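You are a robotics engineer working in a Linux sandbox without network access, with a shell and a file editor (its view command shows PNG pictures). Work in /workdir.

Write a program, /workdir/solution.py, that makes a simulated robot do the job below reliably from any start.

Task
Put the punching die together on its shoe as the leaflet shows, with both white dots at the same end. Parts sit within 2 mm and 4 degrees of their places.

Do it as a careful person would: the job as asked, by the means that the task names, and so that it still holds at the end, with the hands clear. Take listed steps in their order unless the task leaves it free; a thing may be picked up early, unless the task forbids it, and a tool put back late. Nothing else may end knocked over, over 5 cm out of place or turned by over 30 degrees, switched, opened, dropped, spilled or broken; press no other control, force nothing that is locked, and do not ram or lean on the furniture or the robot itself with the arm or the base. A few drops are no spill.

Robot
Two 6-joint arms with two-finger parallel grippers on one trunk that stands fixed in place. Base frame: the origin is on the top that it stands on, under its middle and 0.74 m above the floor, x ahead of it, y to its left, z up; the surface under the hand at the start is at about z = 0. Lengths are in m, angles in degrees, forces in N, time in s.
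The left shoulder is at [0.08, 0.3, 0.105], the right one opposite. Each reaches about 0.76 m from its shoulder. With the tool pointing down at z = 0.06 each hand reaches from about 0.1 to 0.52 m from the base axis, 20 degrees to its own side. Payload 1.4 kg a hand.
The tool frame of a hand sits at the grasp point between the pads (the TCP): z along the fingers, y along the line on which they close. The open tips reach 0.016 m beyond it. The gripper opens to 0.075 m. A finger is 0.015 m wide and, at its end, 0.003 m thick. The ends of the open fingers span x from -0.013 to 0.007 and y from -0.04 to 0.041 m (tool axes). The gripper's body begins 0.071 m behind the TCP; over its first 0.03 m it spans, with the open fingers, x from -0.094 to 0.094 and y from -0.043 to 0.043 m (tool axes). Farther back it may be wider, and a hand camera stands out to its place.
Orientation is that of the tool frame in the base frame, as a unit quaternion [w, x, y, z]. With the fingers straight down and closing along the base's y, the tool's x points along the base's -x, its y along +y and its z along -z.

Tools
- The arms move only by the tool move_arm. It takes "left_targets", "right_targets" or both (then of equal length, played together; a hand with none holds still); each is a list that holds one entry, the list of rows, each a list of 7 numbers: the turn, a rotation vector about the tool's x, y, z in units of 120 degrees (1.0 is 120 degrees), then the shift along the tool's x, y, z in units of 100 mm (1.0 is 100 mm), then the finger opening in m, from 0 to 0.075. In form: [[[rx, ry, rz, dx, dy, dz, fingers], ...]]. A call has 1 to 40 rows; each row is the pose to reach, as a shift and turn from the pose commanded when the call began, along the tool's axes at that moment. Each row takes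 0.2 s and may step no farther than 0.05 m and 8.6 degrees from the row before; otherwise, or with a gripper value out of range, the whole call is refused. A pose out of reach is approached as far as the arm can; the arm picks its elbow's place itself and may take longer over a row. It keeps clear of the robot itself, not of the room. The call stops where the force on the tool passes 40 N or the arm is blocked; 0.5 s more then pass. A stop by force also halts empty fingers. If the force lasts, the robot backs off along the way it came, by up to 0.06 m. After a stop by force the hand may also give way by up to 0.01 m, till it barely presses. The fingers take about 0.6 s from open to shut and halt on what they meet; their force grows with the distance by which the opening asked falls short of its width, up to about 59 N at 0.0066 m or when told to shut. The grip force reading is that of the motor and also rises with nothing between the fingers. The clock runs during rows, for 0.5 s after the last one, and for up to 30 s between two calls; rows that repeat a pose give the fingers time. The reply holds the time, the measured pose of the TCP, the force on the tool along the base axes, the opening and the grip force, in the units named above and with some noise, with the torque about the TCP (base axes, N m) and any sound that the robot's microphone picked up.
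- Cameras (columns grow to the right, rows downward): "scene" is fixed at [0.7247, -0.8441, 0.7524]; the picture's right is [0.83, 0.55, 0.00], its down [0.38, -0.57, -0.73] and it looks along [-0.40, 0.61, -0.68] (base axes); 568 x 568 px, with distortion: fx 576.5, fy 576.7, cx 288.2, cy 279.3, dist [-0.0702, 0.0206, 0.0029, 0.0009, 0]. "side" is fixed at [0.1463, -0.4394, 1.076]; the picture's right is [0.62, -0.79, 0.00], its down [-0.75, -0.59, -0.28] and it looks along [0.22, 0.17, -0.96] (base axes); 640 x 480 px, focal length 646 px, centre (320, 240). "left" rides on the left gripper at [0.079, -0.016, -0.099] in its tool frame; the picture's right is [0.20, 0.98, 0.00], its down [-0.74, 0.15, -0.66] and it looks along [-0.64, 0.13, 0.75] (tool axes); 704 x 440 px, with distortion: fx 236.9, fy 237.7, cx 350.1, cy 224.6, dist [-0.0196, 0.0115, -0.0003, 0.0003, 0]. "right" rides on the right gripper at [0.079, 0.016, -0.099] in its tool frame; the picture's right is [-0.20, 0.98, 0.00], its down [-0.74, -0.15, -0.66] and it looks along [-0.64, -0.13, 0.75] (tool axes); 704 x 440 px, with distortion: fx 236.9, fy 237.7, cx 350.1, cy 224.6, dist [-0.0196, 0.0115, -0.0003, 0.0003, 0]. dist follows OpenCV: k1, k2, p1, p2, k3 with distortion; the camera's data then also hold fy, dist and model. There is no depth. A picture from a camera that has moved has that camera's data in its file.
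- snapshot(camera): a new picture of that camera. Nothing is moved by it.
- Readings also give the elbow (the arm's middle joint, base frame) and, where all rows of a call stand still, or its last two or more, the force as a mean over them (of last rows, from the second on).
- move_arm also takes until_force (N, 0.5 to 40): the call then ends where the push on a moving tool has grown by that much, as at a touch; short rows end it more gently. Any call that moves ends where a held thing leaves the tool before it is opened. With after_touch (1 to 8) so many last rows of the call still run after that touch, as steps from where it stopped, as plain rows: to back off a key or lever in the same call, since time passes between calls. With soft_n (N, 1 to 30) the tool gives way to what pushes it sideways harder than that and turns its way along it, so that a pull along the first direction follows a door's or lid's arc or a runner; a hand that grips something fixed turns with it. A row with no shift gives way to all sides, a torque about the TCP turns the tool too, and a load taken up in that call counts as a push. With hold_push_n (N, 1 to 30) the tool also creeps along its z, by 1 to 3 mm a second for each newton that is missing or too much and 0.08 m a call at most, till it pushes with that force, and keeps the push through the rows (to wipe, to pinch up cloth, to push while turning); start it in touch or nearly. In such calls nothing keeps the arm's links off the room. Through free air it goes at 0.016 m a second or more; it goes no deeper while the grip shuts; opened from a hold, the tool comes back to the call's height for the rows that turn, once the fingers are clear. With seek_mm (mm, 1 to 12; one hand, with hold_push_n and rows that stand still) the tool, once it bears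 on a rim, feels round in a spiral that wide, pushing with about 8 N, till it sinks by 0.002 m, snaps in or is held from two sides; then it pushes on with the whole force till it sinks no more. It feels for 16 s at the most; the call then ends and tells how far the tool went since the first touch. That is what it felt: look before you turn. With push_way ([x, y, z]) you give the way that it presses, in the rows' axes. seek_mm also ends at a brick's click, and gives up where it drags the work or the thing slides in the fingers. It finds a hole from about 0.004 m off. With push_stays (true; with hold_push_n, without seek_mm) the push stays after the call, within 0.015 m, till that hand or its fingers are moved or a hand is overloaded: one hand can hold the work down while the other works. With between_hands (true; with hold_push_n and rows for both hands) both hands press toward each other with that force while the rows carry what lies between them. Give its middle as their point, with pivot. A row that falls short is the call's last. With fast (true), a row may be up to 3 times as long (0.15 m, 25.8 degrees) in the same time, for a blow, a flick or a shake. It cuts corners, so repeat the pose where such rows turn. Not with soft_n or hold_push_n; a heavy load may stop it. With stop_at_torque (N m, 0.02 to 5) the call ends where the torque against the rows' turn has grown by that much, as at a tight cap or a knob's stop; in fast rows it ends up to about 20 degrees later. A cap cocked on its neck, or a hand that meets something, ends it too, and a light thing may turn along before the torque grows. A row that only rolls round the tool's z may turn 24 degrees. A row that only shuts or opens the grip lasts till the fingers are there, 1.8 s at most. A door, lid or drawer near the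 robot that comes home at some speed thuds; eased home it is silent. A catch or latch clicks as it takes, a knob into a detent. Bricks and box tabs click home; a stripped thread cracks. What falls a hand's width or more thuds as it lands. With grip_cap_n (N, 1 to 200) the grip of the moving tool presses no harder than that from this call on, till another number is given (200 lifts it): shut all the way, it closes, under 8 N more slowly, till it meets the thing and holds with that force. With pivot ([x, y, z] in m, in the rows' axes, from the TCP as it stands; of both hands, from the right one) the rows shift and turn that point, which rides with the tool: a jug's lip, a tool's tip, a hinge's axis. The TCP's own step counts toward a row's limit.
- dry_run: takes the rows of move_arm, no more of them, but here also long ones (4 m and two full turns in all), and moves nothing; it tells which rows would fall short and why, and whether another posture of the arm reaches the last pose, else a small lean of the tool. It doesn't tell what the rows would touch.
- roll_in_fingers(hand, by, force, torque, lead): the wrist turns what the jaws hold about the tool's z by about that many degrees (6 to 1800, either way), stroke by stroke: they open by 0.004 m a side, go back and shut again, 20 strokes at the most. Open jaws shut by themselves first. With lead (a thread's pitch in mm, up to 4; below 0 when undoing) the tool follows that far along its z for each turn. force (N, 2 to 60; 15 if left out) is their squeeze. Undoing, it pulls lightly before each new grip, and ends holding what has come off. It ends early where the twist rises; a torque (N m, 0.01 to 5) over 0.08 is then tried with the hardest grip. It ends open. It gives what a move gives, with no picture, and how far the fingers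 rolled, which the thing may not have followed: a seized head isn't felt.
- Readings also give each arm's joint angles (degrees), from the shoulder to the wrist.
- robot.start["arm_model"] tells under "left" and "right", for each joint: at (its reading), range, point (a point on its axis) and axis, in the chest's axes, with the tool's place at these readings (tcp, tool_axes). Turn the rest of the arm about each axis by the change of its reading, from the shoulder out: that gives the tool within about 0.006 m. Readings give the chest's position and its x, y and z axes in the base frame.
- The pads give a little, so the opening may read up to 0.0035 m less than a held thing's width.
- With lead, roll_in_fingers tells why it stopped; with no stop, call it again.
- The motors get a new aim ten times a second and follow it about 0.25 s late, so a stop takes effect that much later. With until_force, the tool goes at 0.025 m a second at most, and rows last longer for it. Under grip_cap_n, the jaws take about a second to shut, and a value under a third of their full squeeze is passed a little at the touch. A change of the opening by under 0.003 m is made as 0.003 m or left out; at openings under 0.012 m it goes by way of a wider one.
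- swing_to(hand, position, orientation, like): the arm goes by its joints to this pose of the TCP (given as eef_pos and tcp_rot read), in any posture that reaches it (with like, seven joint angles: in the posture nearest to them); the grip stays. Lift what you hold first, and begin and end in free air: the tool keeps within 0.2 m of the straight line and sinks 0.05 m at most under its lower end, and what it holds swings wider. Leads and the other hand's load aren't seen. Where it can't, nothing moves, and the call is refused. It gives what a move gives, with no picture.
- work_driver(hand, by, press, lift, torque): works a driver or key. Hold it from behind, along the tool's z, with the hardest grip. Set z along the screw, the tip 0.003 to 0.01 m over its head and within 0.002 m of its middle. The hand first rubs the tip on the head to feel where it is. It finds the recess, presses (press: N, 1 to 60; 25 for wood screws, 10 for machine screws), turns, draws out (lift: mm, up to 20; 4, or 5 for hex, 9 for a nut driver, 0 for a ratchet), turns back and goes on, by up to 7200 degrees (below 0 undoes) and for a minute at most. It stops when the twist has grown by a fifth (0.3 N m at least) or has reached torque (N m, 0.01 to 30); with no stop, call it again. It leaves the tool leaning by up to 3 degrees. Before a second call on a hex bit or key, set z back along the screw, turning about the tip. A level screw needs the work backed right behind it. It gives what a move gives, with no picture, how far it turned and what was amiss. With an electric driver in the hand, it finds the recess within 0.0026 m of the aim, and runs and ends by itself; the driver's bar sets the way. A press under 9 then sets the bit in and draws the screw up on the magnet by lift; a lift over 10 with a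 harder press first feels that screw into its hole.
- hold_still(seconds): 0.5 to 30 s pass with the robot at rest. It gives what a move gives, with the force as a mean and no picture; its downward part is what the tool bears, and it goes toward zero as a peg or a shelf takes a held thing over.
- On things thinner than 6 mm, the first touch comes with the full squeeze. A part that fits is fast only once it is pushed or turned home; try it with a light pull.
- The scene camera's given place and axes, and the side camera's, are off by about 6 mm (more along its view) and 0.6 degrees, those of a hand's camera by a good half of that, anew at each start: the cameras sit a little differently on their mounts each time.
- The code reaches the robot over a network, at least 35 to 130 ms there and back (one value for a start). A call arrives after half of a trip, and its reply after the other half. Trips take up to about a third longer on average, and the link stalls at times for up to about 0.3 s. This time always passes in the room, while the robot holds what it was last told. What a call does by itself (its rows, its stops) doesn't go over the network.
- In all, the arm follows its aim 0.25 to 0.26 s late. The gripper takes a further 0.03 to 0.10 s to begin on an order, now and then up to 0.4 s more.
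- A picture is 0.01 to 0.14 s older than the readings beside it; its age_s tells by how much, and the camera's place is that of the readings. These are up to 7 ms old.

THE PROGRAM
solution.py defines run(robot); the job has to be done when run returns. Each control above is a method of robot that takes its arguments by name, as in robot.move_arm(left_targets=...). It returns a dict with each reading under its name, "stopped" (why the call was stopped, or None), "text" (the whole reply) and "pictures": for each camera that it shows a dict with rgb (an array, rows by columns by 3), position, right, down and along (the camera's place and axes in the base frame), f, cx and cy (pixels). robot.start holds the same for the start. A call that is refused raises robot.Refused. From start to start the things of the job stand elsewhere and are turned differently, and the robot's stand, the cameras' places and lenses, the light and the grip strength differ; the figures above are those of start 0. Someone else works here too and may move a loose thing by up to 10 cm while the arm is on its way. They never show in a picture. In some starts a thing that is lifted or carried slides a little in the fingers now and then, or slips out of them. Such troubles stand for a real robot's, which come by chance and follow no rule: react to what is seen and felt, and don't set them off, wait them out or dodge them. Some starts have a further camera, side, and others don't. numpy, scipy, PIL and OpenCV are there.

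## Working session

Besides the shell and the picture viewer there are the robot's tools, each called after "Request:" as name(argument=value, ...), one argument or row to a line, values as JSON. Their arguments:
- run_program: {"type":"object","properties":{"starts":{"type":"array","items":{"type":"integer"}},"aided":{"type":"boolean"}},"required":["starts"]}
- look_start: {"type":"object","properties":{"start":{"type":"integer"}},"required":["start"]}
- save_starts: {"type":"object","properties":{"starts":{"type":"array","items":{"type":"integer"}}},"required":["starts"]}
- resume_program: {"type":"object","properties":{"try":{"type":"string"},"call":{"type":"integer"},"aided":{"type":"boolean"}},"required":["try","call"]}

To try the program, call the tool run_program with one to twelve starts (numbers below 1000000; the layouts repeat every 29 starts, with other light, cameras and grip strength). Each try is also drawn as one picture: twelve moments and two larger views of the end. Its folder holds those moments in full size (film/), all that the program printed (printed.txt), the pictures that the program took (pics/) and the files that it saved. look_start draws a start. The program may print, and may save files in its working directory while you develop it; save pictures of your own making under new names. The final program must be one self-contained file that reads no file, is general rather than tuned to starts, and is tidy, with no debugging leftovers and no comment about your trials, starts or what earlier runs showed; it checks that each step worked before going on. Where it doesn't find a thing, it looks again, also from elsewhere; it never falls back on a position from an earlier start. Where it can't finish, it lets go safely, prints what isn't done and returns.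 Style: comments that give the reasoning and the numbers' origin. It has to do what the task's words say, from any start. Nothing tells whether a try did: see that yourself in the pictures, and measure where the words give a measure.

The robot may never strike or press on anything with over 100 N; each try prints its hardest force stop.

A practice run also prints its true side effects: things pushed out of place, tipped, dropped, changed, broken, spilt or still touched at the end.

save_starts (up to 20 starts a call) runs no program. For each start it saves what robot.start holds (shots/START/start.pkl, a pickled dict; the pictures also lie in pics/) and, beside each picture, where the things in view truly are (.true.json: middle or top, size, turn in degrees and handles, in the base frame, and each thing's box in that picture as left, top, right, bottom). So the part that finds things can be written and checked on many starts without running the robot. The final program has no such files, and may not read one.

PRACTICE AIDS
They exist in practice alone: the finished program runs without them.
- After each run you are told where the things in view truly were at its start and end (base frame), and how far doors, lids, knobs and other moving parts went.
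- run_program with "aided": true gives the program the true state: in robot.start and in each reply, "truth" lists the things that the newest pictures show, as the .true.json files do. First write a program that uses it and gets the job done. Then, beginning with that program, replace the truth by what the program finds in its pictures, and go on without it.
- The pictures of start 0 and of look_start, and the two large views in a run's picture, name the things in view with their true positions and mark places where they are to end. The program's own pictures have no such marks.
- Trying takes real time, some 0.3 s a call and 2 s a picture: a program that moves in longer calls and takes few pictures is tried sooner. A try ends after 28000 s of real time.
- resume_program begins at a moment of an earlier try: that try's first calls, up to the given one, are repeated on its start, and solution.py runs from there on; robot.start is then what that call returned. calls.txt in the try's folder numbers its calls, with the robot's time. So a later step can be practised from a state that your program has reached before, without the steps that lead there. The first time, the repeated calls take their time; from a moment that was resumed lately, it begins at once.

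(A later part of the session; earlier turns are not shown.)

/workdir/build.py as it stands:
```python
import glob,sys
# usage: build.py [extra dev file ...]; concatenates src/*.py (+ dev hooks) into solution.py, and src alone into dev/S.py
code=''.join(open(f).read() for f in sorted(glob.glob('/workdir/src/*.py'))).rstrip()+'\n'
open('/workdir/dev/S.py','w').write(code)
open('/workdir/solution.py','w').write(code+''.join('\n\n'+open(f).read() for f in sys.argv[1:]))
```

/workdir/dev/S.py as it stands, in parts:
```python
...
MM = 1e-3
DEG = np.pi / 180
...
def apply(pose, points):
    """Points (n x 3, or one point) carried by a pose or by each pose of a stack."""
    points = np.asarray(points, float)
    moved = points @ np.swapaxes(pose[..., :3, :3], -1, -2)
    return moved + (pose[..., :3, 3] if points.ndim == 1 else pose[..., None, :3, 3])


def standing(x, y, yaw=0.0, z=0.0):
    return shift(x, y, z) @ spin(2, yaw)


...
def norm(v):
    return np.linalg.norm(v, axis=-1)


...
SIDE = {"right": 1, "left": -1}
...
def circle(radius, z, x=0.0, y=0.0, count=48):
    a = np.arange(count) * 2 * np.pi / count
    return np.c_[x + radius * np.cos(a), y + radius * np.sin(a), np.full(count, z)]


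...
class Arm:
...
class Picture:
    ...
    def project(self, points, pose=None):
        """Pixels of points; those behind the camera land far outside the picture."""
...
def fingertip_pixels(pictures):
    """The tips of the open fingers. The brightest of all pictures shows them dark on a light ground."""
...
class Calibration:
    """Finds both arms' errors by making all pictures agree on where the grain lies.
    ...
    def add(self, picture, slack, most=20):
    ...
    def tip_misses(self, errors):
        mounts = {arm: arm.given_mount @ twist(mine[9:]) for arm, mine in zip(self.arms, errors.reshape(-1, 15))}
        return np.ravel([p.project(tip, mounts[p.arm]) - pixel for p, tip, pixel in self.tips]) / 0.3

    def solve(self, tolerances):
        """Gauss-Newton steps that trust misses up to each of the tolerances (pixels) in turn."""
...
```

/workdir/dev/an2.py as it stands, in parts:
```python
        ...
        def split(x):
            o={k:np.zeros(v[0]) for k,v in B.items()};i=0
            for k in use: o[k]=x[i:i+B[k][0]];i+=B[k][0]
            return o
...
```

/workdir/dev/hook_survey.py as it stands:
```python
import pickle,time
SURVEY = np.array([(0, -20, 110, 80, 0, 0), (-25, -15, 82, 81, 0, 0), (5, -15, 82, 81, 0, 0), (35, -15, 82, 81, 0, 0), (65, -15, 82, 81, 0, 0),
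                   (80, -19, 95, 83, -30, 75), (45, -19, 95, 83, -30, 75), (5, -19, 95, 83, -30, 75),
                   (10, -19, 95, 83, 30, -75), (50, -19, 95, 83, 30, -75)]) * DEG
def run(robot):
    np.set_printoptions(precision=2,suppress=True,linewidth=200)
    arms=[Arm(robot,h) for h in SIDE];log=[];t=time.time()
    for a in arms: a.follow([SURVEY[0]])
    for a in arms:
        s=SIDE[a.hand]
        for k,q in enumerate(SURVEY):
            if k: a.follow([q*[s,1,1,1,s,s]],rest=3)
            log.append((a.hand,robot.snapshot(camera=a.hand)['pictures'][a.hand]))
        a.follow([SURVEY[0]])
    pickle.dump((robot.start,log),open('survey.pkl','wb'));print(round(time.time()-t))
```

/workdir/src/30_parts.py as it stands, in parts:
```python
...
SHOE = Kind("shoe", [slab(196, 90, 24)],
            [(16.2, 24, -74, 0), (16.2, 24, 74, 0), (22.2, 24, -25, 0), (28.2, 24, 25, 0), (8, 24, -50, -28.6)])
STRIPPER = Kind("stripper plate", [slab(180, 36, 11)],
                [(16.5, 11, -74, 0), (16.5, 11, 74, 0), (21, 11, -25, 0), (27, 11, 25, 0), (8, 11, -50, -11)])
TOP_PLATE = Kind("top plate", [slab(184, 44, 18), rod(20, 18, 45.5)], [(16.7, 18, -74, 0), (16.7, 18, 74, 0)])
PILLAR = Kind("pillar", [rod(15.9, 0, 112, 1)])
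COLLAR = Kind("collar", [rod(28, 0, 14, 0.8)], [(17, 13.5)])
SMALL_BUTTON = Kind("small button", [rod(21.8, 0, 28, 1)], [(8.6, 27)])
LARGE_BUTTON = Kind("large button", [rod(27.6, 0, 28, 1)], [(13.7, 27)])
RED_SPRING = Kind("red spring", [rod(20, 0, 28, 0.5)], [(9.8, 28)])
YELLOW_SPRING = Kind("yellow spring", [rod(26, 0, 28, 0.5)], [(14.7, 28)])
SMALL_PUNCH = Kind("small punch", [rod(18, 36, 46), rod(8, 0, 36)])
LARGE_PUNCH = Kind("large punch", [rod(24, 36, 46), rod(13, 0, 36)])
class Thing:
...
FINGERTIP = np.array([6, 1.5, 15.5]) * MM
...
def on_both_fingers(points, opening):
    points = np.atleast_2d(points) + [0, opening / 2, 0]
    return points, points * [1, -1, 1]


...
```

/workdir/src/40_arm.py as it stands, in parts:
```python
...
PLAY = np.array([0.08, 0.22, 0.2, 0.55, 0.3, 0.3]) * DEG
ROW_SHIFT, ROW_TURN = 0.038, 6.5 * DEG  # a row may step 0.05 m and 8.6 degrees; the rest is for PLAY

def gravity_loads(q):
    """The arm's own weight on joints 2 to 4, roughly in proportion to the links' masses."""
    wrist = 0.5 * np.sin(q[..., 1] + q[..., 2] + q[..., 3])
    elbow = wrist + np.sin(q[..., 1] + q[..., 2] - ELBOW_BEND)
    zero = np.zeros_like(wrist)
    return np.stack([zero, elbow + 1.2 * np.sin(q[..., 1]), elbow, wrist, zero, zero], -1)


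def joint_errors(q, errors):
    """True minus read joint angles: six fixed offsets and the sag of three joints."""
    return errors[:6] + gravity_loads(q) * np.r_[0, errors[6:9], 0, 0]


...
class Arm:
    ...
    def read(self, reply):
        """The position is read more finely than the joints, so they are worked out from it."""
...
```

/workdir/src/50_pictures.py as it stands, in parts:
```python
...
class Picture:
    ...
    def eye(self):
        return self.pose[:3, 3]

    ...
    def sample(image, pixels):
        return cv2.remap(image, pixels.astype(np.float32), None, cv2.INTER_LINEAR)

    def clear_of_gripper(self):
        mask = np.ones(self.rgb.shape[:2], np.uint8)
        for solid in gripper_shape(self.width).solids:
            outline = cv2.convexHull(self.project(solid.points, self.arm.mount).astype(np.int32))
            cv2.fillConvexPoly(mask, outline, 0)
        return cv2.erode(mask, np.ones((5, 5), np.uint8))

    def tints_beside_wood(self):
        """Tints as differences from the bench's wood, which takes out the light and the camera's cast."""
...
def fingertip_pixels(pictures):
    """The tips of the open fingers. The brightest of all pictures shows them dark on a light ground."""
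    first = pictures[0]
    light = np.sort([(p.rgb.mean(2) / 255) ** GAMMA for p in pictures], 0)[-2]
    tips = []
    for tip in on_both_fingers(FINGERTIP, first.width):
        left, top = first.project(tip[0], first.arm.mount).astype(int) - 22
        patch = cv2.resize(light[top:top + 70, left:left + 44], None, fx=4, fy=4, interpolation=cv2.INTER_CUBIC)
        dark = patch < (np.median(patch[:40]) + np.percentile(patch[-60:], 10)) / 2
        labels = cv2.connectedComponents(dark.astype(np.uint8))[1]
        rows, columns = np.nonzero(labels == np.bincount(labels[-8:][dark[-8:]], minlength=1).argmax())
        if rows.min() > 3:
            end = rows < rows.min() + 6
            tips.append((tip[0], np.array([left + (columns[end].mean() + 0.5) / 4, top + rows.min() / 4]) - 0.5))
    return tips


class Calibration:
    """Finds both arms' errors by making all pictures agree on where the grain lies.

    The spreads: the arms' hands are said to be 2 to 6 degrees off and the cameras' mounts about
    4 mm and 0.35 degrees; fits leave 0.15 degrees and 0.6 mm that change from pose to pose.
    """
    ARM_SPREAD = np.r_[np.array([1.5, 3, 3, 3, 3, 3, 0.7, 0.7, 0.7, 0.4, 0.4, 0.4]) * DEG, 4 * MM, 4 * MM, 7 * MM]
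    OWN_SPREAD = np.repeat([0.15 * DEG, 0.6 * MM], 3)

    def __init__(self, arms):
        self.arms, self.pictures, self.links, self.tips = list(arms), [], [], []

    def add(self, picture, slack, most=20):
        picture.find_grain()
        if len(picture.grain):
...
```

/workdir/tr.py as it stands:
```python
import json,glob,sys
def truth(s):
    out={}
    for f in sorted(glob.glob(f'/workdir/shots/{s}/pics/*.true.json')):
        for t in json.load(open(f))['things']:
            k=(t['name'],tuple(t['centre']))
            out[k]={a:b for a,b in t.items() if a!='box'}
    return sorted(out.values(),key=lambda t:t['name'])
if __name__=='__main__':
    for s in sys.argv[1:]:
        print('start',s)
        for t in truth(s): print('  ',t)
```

```bash
cd /workdir
cat > dev/sv.py <<'E'
import sys,pickle,glob,time,re;sys.path[:0]=['/workdir','/workdir/dev']
from S import *
import S
from tr import truth
np.set_printoptions(precision=2,suppress=True,linewidth=200)
def load(d,cal=True):
    class R: pass
    R.start,log=pickle.load(open(d+'/survey.pkl','rb'));arms={h:Arm(R,h) for h in SIDE}
    P=[Picture(arms[h],p) for h,p in log]
    C=Calibration(arms.values())
    if cal:
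        for p in P: C.add(p,.08)
        for a in arms.values():
            mine=[p for p in P if p.arm is a];C.tips+=[(mine[0],)+t for t in fingertip_pixels(mine)]
        C.solve((20,10,5,2,1,.6,.6,.6))
    return arms,P,C
def cached(d):
    arms,P,C=load(d,False);e,T=pickle.load(open(d+'/cal2.pkl','rb'))
    for a,x in zip(arms.values(),e): a.errors=x
    for p,t in zip(P,T): p.pose=t
    return arms,P
DIRS=sorted(f[:-11] for f in glob.glob('/workdir/runs/*/survey.pkl'))
def lay(d): return int(d.split('start')[-1])%29
if __name__=='__main__':
    U=np.r_[[DEG]*12,[MM]*3]
    for d in sys.argv[1:] or DIRS:
        t=time.time();arms,P,C=load(d)
        print(d[-8:],'t',round(time.time()-t,1),'links',len(C.links),sum(map(len,C.links)),'cross',sum(P[int(l[0,0])].arm is not P[int(l[0,1])].arm for l in C.links),'miss',C.miss.round(2),'tips',C.tip_misses(np.r_[tuple(a.errors for a in arms.values())]).round(1),'own',(np.array([p.own for p in P])/U[9:]).std(0))
        for a in arms.values(): print('  ',a.hand[0],a.errors/U)
        pickle.dump(([a.errors for a in arms.values()],[p.pose for p in P]),open(d+'/cal2.pkl','wb'))
E
python3 dev/sv.py
```

```text
start102 t 5.8 links 106 4331 cross 49 miss 0.56 tips [-0.8  1.   0.3 -0.2  4.8  1.8 -1.1 -1.5] own [0.22 0.22 0.27 0.78 0.96 0.8 ]
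   r [-0.29  0.07 -0.37  0.87  1.5  -2.41  0.24  0.06  0.97 -0.28  0.22  0.13  0.94  0.45  3.36]
   l [ -1.2    1.9    1.4   -5.01   0.4   -1.89  -0.34   0.09   0.23  -0.26  -1.78   2.23   9.3    7.84 -24.17]
start105 t 5.8 links 94 3423 cross 37 miss 0.61 tips [-0.8  1.   0.1 -0.4  0.7 -0.4  1.2  1.7] own [0.12 0.15 0.12 0.36 0.35 0.38]
   r [-1.08 -0.99  0.73  2.97  2.68  0.4   0.4   0.06  0.74  0.24 -0.16 -0.11 -0.93 -1.4  -0.1 ]
   l [-1.85 -0.2  -0.42 -1.08  0.85  1.3   0.35 -0.    0.66 -0.03 -0.18  0.36  2.1   0.66 -0.22]
start108 t 5.9 links 102 3755 cross 41 miss 0.54 tips [-0.5  0.9 -1.3 -1.4 -0.4  0.1 -0.1  0.5] own [0.1  0.15 0.15 0.32 0.33 0.37]
   r [ 0.04 -0.04  0.03  1.66 -0.11 -0.59 -0.08 -0.03  0.67 -0.35 -0.22 -0.06  1.72 -0.63 -5.08]
   l [-0.05  0.4  -0.58  2.72 -0.21  1.57  0.17 -0.02  0.61 -0.39  0.39 -0.21  1.51 -1.46 -1.36]
start110 t 5.4 links 90 3259 cross 42 miss 0.51 tips [-0.9  1.2  0.5  0.1  0.3 -0.3  1.1  1.2] own [0.13 0.15 0.11 0.47 0.33 0.27]
   r [ 1.   -0.54 -0.21 -1.11  0.84  3.17  0.28  0.01  0.68 -0.41  0.27  0.14  2.36 -2.11  8.74]
   l [ 1.09 -0.12 -0.05  1.25  0.26 -0.65  0.19  0.05  1.01 -0.38 -0.56 -0.05  2.93  1.52 -2.08]
start111 t 6.1 links 106 3839 cross 46 miss 0.54 tips [ 0.8 -2.4 -5.   1.6  0.1 -0.2  0.6  1.2] own [0.21 0.24 0.22 0.87 0.94 0.66]
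   r [ 0.86  0.77  2.44 -3.09 -1.16  2.91 -0.16  0.21  0.18 -0.12  2.08 -3.19 -9.5   0.36 -9.49]
   l [ 0.62 -0.48  0.22  2.21  0.09  2.19  0.72  0.08  0.71  0.08 -0.05 -0.13  1.98 -1.34 -3.22]
start113 t 6.0 links 91 3054 cross 29 miss 0.52 tips [-0.6  0.7 -1.5 -1.7 -0.2 -0.3  0.7  1.1] own [0.18 0.17 0.23 0.38 0.51 0.63]
   r [ 2.45  0.7  -0.7   0.78  1.62 -2.56 -0.35 -0.06  0.97  0.07 -0.    0.03 -2.42 -5.76 -6.38]
   l [ 1.78 -0.51  0.33  4.76 -0.36 -2.97  0.19  0.09  0.91 -0.05  0.13 -0.11  0.25 -1.69  3.33]
```

```bash
cd /workdir; cat > dev/t1.py <<'E'
from sv import *
out=[]
for d in DIRS:
    arms,P,C=load(d,False);row=[]
    for a in arms.values():
        mine=[p for p in P if p.arm is a];light=np.sort([p.rgb.mean(2) for p in mine],0)[-2]
        tips=fingertip_pixels(mine)
        for tip in on_both_fingers(FINGERTIP,.075):
            u=mine[0].project(tip[0],a.mount);l,t=u.astype(int)-[35,35]
            im=cv2.cvtColor(cv2.resize(light[t:t+80,l:l+70].astype(np.uint8),None,fx=2,fy=2),cv2.COLOR_GRAY2BGR)
            cv2.circle(im,tuple(((u-[l,t])*2).astype(int)),2,(0,255,0),-1)
            for _,px in tips: cv2.circle(im,tuple(((px-[l,t])*2).astype(int)),2,(0,0,255),-1)
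            row.append(im)
    out.append(np.hstack(row))
cv2.imwrite('/workdir/v/a.png',np.hstack([np.vstack(out[:3]),np.vstack(out[3:6])]))
E
python3 dev/t1.py
```

```text
(no output)
```

View /workdir/v/a.png

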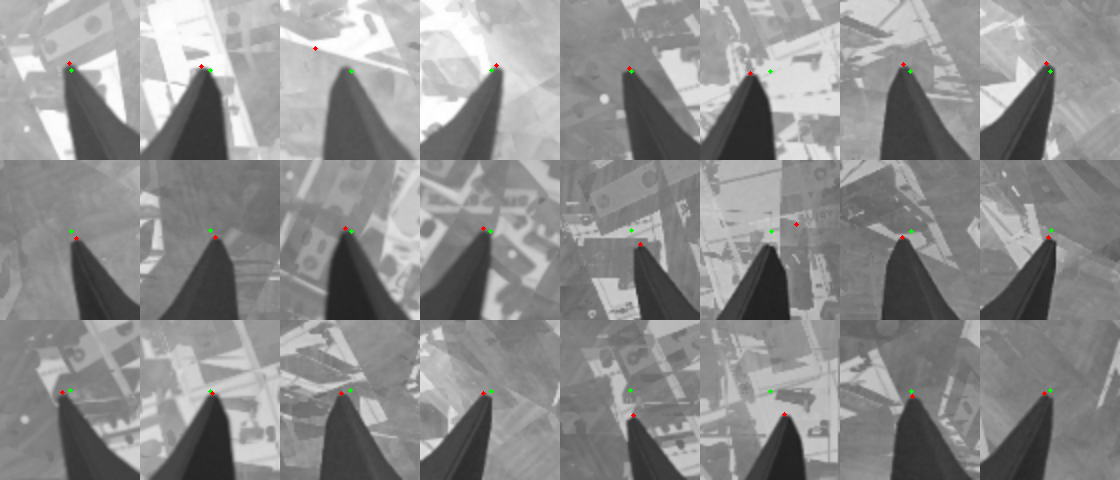

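```bash
cd /workdir; python3 - <<'E'
import re
f='src/50_pictures.py';s=open(f).read()
s=s.replace('''    tips = []
    for tip in''','''    light = np.minimum(light, np.percentile(light[:len(light) // 2], 30))  # an even ground, as light as the wood
    tips = []
    for tip in''')
s=s.replace('''.astype(int) - 22
        patch = cv2.resize(light[top:top + 70, left:left + 44]''','''.astype(int) - 26
        patch = cv2.resize(light[top:top + 74, left:left + 52]''')
s=s.replace('''np.array([1.5, 3, 3, 3, 3, 3, 0.7, 0.7, 0.7, 0.4, 0.4, 0.4])''','''np.array([1.5, 1.5, 1.5, 3, 3, 3, 0.3, 0.3, 0.3, 0.4, 0.4, 0.4])''')
open(f,'w').write(s)
f='src/40_arm.py';s=open(f).read()
s=s.replace('''    return errors[:6] + gravity_loads(q) * np.r_[0, errors[6:9], 0, 0]''','''    return errors[:6] + gravity_loads(q) * np.r_[0, USUAL_SAG + errors[6:9], 0, 0]''')
s=s.replace('''ROW_SHIFT, ROW''','''USUAL_SAG = np.array([0.2, 0.1, 0.75]) * DEG  # of joints 2 to 4 under a unit of gravity_loads, from calibrations
ROW_SHIFT, ROW''',1)
open(f,'w').write(s)
E
python3 build.py dev/hook_survey.py; python3 dev/sv.py | cut -c1-170
cat > dev/o2.py <<'E'
from sv import *
d=DIRS[int(sys.argv[1])];arms,P=cached(d);out=[]
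g=np.stack(np.meshgrid(np.arange(.85,-.05,-.002),np.arange(.45,-.65,-.002),indexing='ij'),-1)
T=[(p.tints_beside_wood(),p.clear_of_gripper().astype(np.float32)) for p in P]
for z in (.028,):
    X=np.dstack([g,np.full(g.shape[:2],z)]);V=[];W=[]
    for p,(t,m) in zip(P,T):
        uv=p.project(X);r=norm(X-p.eye);w=(p.sample(m,uv)>.99)*(p.eye[2]-z)/r**3;V.append(p.sample(t,uv));W.append(w*w)
    V=np.array(V);W=np.array(W);mean=(V*W[...,None]).sum(0)/(W.sum(0)[...,None]+1e-9)
    V[W<.1*W.max(0)+1e-9]=np.nan;med=np.nan_to_num(np.nanmedian(V,0))
    for t in (mean,med): out.append(np.clip(np.exp((t+[4.8,.2,.4])@np.linalg.inv([[1/3,1,0],[1/3,-1,1],[1/3,0,-1]]))-4,0,255).astype(np.uint8))
cv2.imwrite('/workdir/v/a.png',np.hstack(out)[...,::-1])
E
python3 dev/o2.py 2 2>/dev/null
```

```text
start102 t 6.0 links 106 4246 cross 49 miss 0.56 tips [-0.7  1.1  0.1 -0.6  0.2 -0.6  1.2  1.4] own [0.19 0.2  0.25 0.48 0.41 0.66]
   r [-0.31  0.09 -0.44  0.86  1.52 -2.65  0.08 -0.    0.19 -0.25  0.09  0.29  1.12  0.42  3.19]
   l [-0.9   0.68 -1.52 -1.17  0.61  1.03 -0.01 -0.07  0.07 -0.48 -0.04  0.22  0.2   1.24 -6.66]
start105 t 5.8 links 92 3320 cross 35 miss 0.58 tips [-0.5  0.7  0.1 -0.3  0.7 -0.3  1.1  1.5] own [0.13 0.16 0.14 0.33 0.35 0.41]
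   r [-1.2  -0.85  0.55  3.05  2.64  0.31  0.08  0.03  0.08  0.28 -0.2  -0.08 -0.87 -1.3   0.04]
   l [-1.96 -0.06 -0.58 -1.13  0.8   1.17  0.1  -0.02  0.07 -0.01 -0.26  0.41  2.31  0.65 -0.27]
start108 t 5.8 links 101 3782 cross 39 miss 0.57 tips [-0.3  0.7 -1.2 -1.2 -0.1 -0.1 -0.2  0.5] own [0.11 0.15 0.15 0.33 0.32 0.41]
   r [ 0.06 -0.04 -0.32  1.78 -0.04 -0.61 -0.09 -0.02  0.05 -0.37 -0.19 -0.02  1.58 -0.86 -4.82]
   l [ 0.08  0.29 -0.62  2.64 -0.11  1.62  0.03 -0.03  0.1  -0.37  0.45 -0.17  1.28 -1.41 -1.23]
start110 t 5.5 links 93 3319 cross 43 miss 0.53 tips [-0.9  1.3  0.4 -0.1  0.4 -0.5  1.2  1.3] own [0.13 0.16 0.12 0.43 0.33 0.24]
   r [ 0.93 -0.43 -0.46 -1.05  0.81  3.06  0.03 -0.02  0.1  -0.41  0.19  0.19  2.56 -2.18  8.86]
   l [ 1.15 -0.24 -0.06  1.21  0.27 -0.48  0.04  0.01  0.22 -0.38 -0.46 -0.1   2.71  1.48 -2.24]
start111 t 5.7 links 108 3971 cross 50 miss 0.52 tips [-1.2  0.9 -0.5 -0.4 -0.1 -0.2  0.6  0.9] own [0.18 0.23 0.22 0.46 0.46 0.5 ]
   r [ 0.73  0.1  -0.48  0.45 -1.15 -0.32  0.08 -0.02  0.14 -0.28  0.19 -0.82 -0.58 -5.13  5.79]
   l [ 0.67 -0.19  0.3   2.03  0.12  2.13  0.12  0.03  0.14  0.07 -0.08 -0.07  2.01 -1.27 -3.27]
start113 t 6.0 links 89 2996 cross 29 miss 0.51 tips [-0.6  0.4 -1.3 -1.6 -0.4 -0.1  0.6  1. ] own [0.18 0.17 0.24 0.37 0.48 0.59]
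   r [ 2.42  0.38 -0.8   0.78  1.59 -2.54 -0.14 -0.04  0.14  0.06  0.02 -0.03 -2.49 -5.81 -6.48]
   l [ 1.91 -0.46  0.14  4.89 -0.3  -2.82  0.06  0.02  0.1  -0.04  0.16 -0.15  0.21 -1.67  3.35]
```

View /workdir/v/a.png

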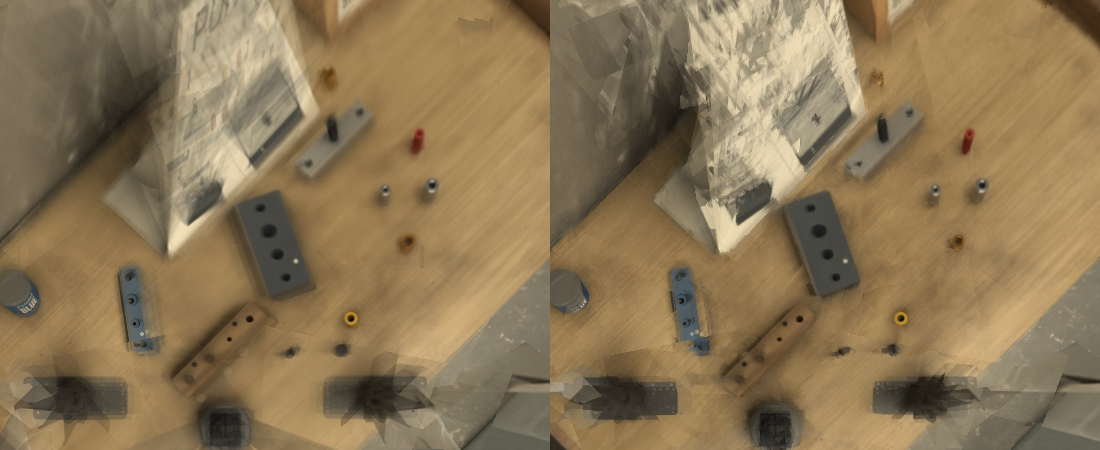

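Request:
run_program(
  starts=[124,126,127,129,132],
)

```text
start 124: the program ran to its end; ended at 80 s after 44 calls; force stops 0; side effects: none; picture: runs/010_start124/film.png
truly, at the start (base frame, m): die shoe middle [0.361, 0.193, 0.012], turned 171.0 degrees; guide pillar middle [0.27, 0.53, 0.06], turned -90.0 degrees; spacer collar middle [0.282, -0.068, 0.007], turned 47.0 degrees; guide pillar middle [0.27, 0.473, 0.06], turned -90.0 degrees; spacer collar middle [0.149, 0.069, 0.007], turned 164.0 degrees; small die button middle [0.222, 0.197, 0.014], turned 171.0 degrees; red die spring middle [0.181, 0.206, 0.014], turned 71.0 degrees; small punch middle [0.304, 0.467, 0.023], turned 44.0 degrees; large die button middle [0.416, 0.084, 0.014], turned -110.0 degrees; yellow die spring middle [0.336, 0.039, 0.014], turned -51.0 degrees; large punch middle [0.212, 0.25, 0.023], turned 99.0 degrees; stripper plate middle [0.421, 0.563, 0.006], turned 116.0 degrees; top plate middle [0.282, -0.154, 0.023], turned -169.0 degrees; strip stock carton middle [0.63, -0.28, 0.035], turned -94.0 degrees
truly, at the end (base frame, m): die shoe middle [0.361, 0.193, 0.012], turned 171.0 degrees; guide pillar middle [0.27, 0.53, 0.06], turned -90.0 degrees; spacer collar middle [0.282, -0.068, 0.007], turned 47.0 degrees; guide pillar middle [0.27, 0.473, 0.06], turned -90.0 degrees; spacer collar middle [0.149, 0.069, 0.007], turned 164.0 degrees; small die button middle [0.222, 0.197, 0.014], turned 171.0 degrees; red die spring middle [0.181, 0.206, 0.014], turned 71.0 degrees; small punch middle [0.304, 0.467, 0.023], turned 44.0 degrees; large die button middle [0.416, 0.084, 0.014], turned -110.0 degrees; yellow die spring middle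 [0.336, 0.039, 0.014], turned -51.0 degrees; large punch middle [0.212, 0.25, 0.023], turned 99.0 degrees; stripper plate middle [0.421, 0.563, 0.006], turned 116.0 degrees; top plate middle [0.282, -0.154, 0.023], turned -169.0 degrees; leaflet middle [0.598, 0.22, 0.133], turned -93.0 degrees; strip stock carton middle [0.63, -0.28, 0.035], turned -94.0 degrees
58

start 126: the program ran to its end; ended at 79 s after 44 calls; force stops 0; side effects: none; picture: runs/010_start126/film.png
truly, at the start (base frame, m): die shoe middle [0.305, 0.127, 0.012], turned 169.0 degrees; guide pillar middle [0.27, 0.43, 0.06], turned -90.0 degrees; spacer collar middle [0.12, 0.035, 0.007], turned -5.0 degrees; guide pillar middle [0.27, 0.373, 0.06], turned -90.0 degrees; spacer collar middle [0.197, 0.003, 0.007], turned 159.0 degrees; small die button middle [0.2, -0.169, 0.014], turned 105.0 degrees; red die spring middle [0.257, -0.24, 0.014], turned 151.0 degrees; small punch middle [0.195, 0.332, 0.023], turned -64.0 degrees; large die button middle [0.113, -0.172, 0.014], turned -31.0 degrees; yellow die spring middle [0.261, -0.123, 0.014], turned 136.0 degrees; large punch middle [0.138, 0.253, 0.023], turned 116.0 degrees; stripper plate middle [0.438, 0.393, 0.006], turned -83.0 degrees; top plate middle [0.389, -0.14, 0.023], turned -110.0 degrees; strip stock carton middle [0.63, -0.38, 0.035], turned -94.0 degrees; leaflet middle [0.598, 0.055, 0.133], turned -85.0 degrees; spotting blue tin middle [0.63, 0.55, 0.03], turned -90.0 degrees
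truly, at the end (base frame, m): die shoe middle [0.305, 0.127, 0.012], turned 169.0 degrees; guide pillar middle [0.27, 0.43, 0.06], turned -90.0 degrees; spacer collar middle [0.12, 0.035, 0.007], turned -5.0 degrees; guide pillar middle [0.27, 0.373, 0.06], turned -90.0 degrees; spacer collar middle [0.197, 0.003, 0.007], turned 159.0 degrees; small die button middle [0.2, -0.169, 0.014], turned 105.0 degrees; red die spring middle [0.257, -0.24, 0.014], turned 151.0 degrees; small punch middle [0.195, 0.332, 0.023], turned -64.0 degrees; large die button middle [0.113, -0.172, 0.014], turned -31.0 degrees; yellow die spring middle [0.261, -0.123, 0.014], turned 136.0 degrees; large punch middle [0.138, 0.253, 0.023], turned 116.0 degrees; stripper plate middle [0.438, 0.393, 0.006], turned -83.0 degrees; top plate middle [0.389, -0.14, 0.023], turned -110.0 degrees; strip stock carton middle [0.63, -0.38, 0.035], turned -94.0 degrees; leaflet middle [0.598, 0.055, 0.133], turned -85.0 degrees
54

start 127: the program ran to its end; ended at 80 s after 44 calls; force stops 0; side effects: none; picture: runs/010_start127/film.png
truly, at the start (base frame, m): die shoe middle [0.405, -0.137, 0.012], turned -108.0 degrees; guide pillar middle [0.17, 0.0, 0.06], turned -45.0 degrees; spacer collar middle [0.548, -0.225, 0.007], turned -99.0 degrees; guide pillar middle [0.21, -0.04, 0.06], turned -45.0 degrees; spacer collar middle [0.496, -0.371, 0.007], turned 108.0 degrees; small die button middle [0.503, -0.286, 0.014], turned 51.0 degrees; red die spring middle [0.542, -0.501, 0.014], turned -23.0 degrees; small punch middle [0.305, -0.043, 0.023], turned -17.0 degrees; large die button middle [0.792, -0.265, 0.014], turned 160.0 degrees; yellow die spring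 middle [0.426, -0.349, 0.014], turned -113.0 degrees; large punch middle [0.19, -0.292, 0.023], turned -32.0 degrees; stripper plate middle [0.324, 0.142, 0.006], turned 0.0 degrees; top plate middle [0.635, -0.345, 0.023], turned -72.0 degrees; spotting blue tin middle [0.339, 0.339, 0.03], turned -45.0 degrees; leaflet middle [0.622, -0.004, 0.133], turned -37.0 degrees
truly, at the end (base frame, m): die shoe middle [0.405, -0.137, 0.012], turned -108.0 degrees; guide pillar middle [0.17, 0.0, 0.06], turned -45.0 degrees; spacer collar middle [0.548, -0.225, 0.007], turned -99.0 degrees; guide pillar middle [0.21, -0.04, 0.06], turned -45.0 degrees; spacer collar middle [0.496, -0.371, 0.007], turned 108.0 degrees; small die button middle [0.503, -0.286, 0.014], turned 51.0 degrees; red die spring middle [0.542, -0.501, 0.014], turned -23.0 degrees; small punch middle [0.305, -0.043, 0.023], turned -17.0 degrees; large die button middle [0.792, -0.265, 0.014], turned 160.0 degrees; yellow die spring middle [0.426, -0.349, 0.014], turned -113.0 degrees; large punch middle [0.19, -0.292, 0.023], turned -32.0 degrees; stripper plate middle [0.324, 0.142, 0.006], turned 0.0 degrees; top plate middle [0.635, -0.345, 0.023], turned -72.0 degrees; spotting blue tin middle [0.339, 0.339, 0.03], turned -45.0 degrees
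57

start 129: the program ran to its end; ended at 79 s after 44 calls; force stops 0; side effects: none; picture: runs/010_start129/film.png
truly, at the start (base frame, m): die shoe middle [0.375, 0.12, 0.012], turned -135.0 degrees; guide pillar middle [0.566, 0.396, 0.06], turned -135.0 degrees; spacer collar middle [0.361, 0.246, 0.007], turned -141.0 degrees; guide pillar middle [0.525, 0.356, 0.06], turned -135.0 degrees; spacer collar middle [0.394, -0.02, 0.007], turned -18.0 degrees; small die button middle [0.242, -0.026, 0.014], turned 145.0 degrees; red die spring middle [0.148, -0.037, 0.014], turned -32.0 degrees; small punch middle [0.412, 0.385, 0.023], turned 123.0 degrees; large die button middle [0.103, 0.071, 0.014], turned 124.0 degrees; yellow die spring middle [0.165, 0.102, 0.014], turned -113.0 degrees; large punch middle [0.312, 0.32, 0.023], turned -136.0 degrees; stripper plate middle [0.698, 0.337, 0.006], turned 112.0 degrees; top plate middle [0.215, -0.148, 0.023], turned -46.0 degrees; strip stock carton middle [0.247, -0.431, 0.035], turned -139.0 degrees; leaflet middle [0.591, -0.06, 0.133], turned -138.0 degrees
truly, at the end (base frame, m): die shoe middle [0.375, 0.12, 0.012], turned -135.0 degrees; guide pillar middle [0.566, 0.396, 0.06], turned -135.0 degrees; spacer collar middle [0.361, 0.246, 0.007], turned -141.0 degrees; guide pillar middle [0.525, 0.356, 0.06], turned -135.0 degrees; spacer collar middle [0.394, -0.02, 0.007], turned -18.0 degrees; small die button middle [0.242, -0.026, 0.014], turned 145.0 degrees; red die spring middle [0.148, -0.037, 0.014], turned -32.0 degrees; small punch middle [0.412, 0.385, 0.023], turned 123.0 degrees; large die button middle [0.103, 0.071, 0.014], turned 124.0 degrees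; yellow die spring middle [0.165, 0.102, 0.014], turned -113.0 degrees; large punch middle [0.312, 0.32, 0.023], turned -136.0 degrees; stripper plate middle [0.698, 0.337, 0.006], turned 112.0 degrees; top plate middle [0.215, -0.148, 0.023], turned -46.0 degrees; strip stock carton middle [0.247, -0.431, 0.035], turned -139.0 degrees; leaflet middle [0.591, -0.06, 0.133], turned -138.0 degrees
55

start 132: the program ran to its end; ended at 79 s after 44 calls; force stops 0; side effects: none; picture: runs/010_start132/film.png
truly, at the start (base frame, m): die shoe middle [0.288, 0.185, 0.012], turned -88.0 degrees; guide pillar middle [0.27, 0.53, 0.06], turned -90.0 degrees; spacer collar middle [0.4, 0.017, 0.007], turned -98.0 degrees; guide pillar middle [0.27, 0.473, 0.06], turned -90.0 degrees; spacer collar middle [0.288, -0.199, 0.007], turned 113.0 degrees; small die button middle [0.209, 0.085, 0.014], turned -95.0 degrees; red die spring middle [0.136, 0.054, 0.014], turned -14.0 degrees; small punch middle [0.241, 0.391, 0.023], turned -2.0 degrees; large die button middle [0.168, 0.226, 0.014], turned -41.0 degrees; yellow die spring middle [0.38, 0.094, 0.014], turned 48.0 degrees; large punch middle [0.145, 0.289, 0.023], turned 158.0 degrees; stripper plate middle [0.391, 0.436, 0.006], turned 124.0 degrees; top plate middle [0.425, -0.189, 0.023], turned -45.0 degrees; leaflet middle [0.587, 0.205, 0.133], turned -86.0 degrees; strip stock carton middle [0.63, -0.28, 0.035], turned -94.0 degrees; spotting blue tin middle [0.63, 0.65, 0.03], turned -90.0 degrees
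truly, at the end (base frame, m): die shoe middle [0.288, 0.185, 0.012], turned -88.0 degrees; guide pillar middle [0.27, 0.53, 0.06], turned -90.0 degrees; spacer collar middle [0.4, 0.017, 0.007], turned -98.0 degrees; guide pillar middle [0.27, 0.473, 0.06], turned -90.0 degrees; spacer collar middle [0.288, -0.199, 0.007], turned 113.0 degrees; small die button middle [0.209, 0.085, 0.014], turned -95.0 degrees; red die spring middle [0.136, 0.054, 0.014], turned -14.0 degrees; small punch middle [0.241, 0.391, 0.023], turned -2.0 degrees; large die button middle [0.168, 0.226, 0.014], turned -41.0 degrees; yellow die spring middle [0.38, 0.094, 0.014], turned 48.0 degrees; large punch middle [0.145, 0.289, 0.023], turned 158.0 degrees; stripper plate middle [0.391, 0.436, 0.006], turned 124.0 degrees; top plate middle [0.425, -0.189, 0.023], turned -45.0 degrees; leaflet middle [0.587, 0.205, 0.133], turned -86.0 degrees; strip stock carton middle [0.63, -0.28, 0.035], turned -94.0 degrees
53
```

```bash
cd /workdir; python3 dev/sv.py runs/010_start* | cut -c1-170 | grep start
cat >> dev/sv.py <<'E'
KINDS={'die shoe':SHOE,'guide pillar':PILLAR,'spacer collar':COLLAR,'small die button':SMALL_BUTTON,'large die button':LARGE_BUTTON,'red die spring':RED_SPRING,'yellow die spring':YELLOW_SPRING,'small punch':SMALL_PUNCH,'large punch':LARGE_PUNCH,'stripper plate':STRIPPER,'top plate':TOP_PLATE}
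def true_things(l):
    return [Thing(KINDS[t['name']],standing(*t['centre'][:2],t['yaw']*DEG,t['foot_top_z'][0])) for t in truth(l) if t['name'] in KINDS]
E
cat > dev/col.py <<'E'
from sv import *
import collections
D=collections.defaultdict(list);err=[]
TOP={'shoe':24,'stripper plate':11,'top plate':18}
for d in DIRS:
    arms,P=cached(d);TT=[(p.tints_beside_wood(),p.clear_of_gripper().astype(np.float32)) for p in P]
    for t in true_things(lay(d)):
        k=t.kind
        if k.round:
            r0=norm(k.rims[0][0,:2]) if k.rims else 0;X=circle((r0+k.radius)/2*(1 if k.rims else .8),k.height,count=12)
        else: X=np.array([[x,y,TOP[k.name]*MM] for x in(-.055,.055,.048,-.042) for y in(0.004,.01)])
        X=apply(t.pose,X);V=[];W=[]
        for p,(tt,m) in zip(P,TT):
            uv=p.project(X)[None];r=norm(X[0]-p.eye);w=(p.sample(m,uv).min()>.99)*(p.eye[2]-X[0,2])/r**3;V.append(p.sample(tt,uv)[0].mean(0));W.append(w*w)
        V=np.array(V);W=np.array(W);m=W@V/W.sum();D[k.name].append(np.r_[m,np.sqrt(W@(V-m)**2/W.sum()),(W>.1*W.max()).sum()])
for k,v in D.items(): v=np.array(v);print(k.ljust(15),'mean',v[:,:3].mean(0),'min',v[:,:3].min(0),'max',v[:,:3].max(0),'within',v[:,3:6].mean(0),v[:,6].min())
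E
python3 dev/col.py
```

```text
start124 t 6.3 links 116 5414 cross 46 miss 0.47 tips [-0.2 -0.2 -1.8 -1.4  0.   0.1 -0.5 -0.3] own [0.26 0.23 0.41 0.48 0.77 1.02]
start126 t 5.9 links 120 5880 cross 54 miss 0.44 tips [ 0.1 -0.3 -0.2 -0.2  1.2 -0.7  0.9  0.9] own [0.21 0.23 0.28 0.35 0.57 0.72]
start127 t 5.6 links 98 3903 cross 44 miss 0.46 tips [ 0.8 -0.8 -0.3 -0.5  0.4 -0.5  0.  -0.3] own [0.14 0.16 0.15 0.27 0.37 0.58]
start129 t 5.7 links 107 4383 cross 48 miss 0.49 tips [-0.4 -0.  -0.4 -0.7  0.3 -0.5  0.1  0.4] own [0.19 0.21 0.26 0.33 0.49 0.59]
start132 t 5.9 links 114 4794 cross 47 miss 0.49 tips [-0.3 -0.7 -1.2 -1.7  0.1 -0.3  0.2 -0.1] own [0.2  0.23 0.17 0.49 0.87 0.6 ]
shoe            mean [-0.58 -0.19 -0.33] min [-1.   -0.2  -0.35] max [-0.45 -0.18 -0.33] within [0.1  0.01 0.02] 2.0
pillar          mean [-0.13 -0.05 -0.09] min [-0.4  -0.14 -0.23] max [0.07 0.03 0.03] within [0.19 0.03 0.05] 2.0
large button    mean [-0.23 -0.08 -0.15] min [-0.38 -0.14 -0.25] max [ 0.04 -0.04 -0.08] within [0.13 0.01 0.02] 4.0
large punch     mean [-0.74 -0.09 -0.19] min [-1.07 -0.15 -0.32] max [-0.3   0.   -0.03] within [0.18 0.01 0.02] 2.0
red spring      mean [-0.44  0.43 -0.08] min [-0.68  0.06 -0.15] max [-0.04  0.58 -0.02] within [0.11 0.07 0.02] 2.0
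small button    mean [-0.27 -0.07 -0.12] min [-0.41 -0.1  -0.17] max [-0.07 -0.03 -0.06] within [0.1  0.01 0.02] 3.0
small punch     mean [-0.58 -0.05 -0.12] min [-1.15 -0.12 -0.28] max [-0.14  0.05  0.05] within [0.15 0.01 0.02] 2.0
collar          mean [-0.55  0.13  0.28] min [-0.7   0.08  0.15] max [-0.33  0.2   0.48] within [0.13 0.03 0.08] 2.0
stripper plate  mean [-0.36 -0.32 -0.44] min [-0.54 -0.39 -0.49] max [-0.24 -0.18 -0.26] within [0.09 0.03 0.04] 2.0
top plate       mean [ 0.07 -0.13 -0.24] min [-0.17 -0.17 -0.28] max [ 0.54 -0.09 -0.19] within [0.1  0.01 0.02] 2.0
yellow spring   mean [-0.42  0.07  0.52] min [-0.64  0.03  0.19] max [-0.07  0.09  0.74] within [0.1  0.01 0.11] 2.0
```

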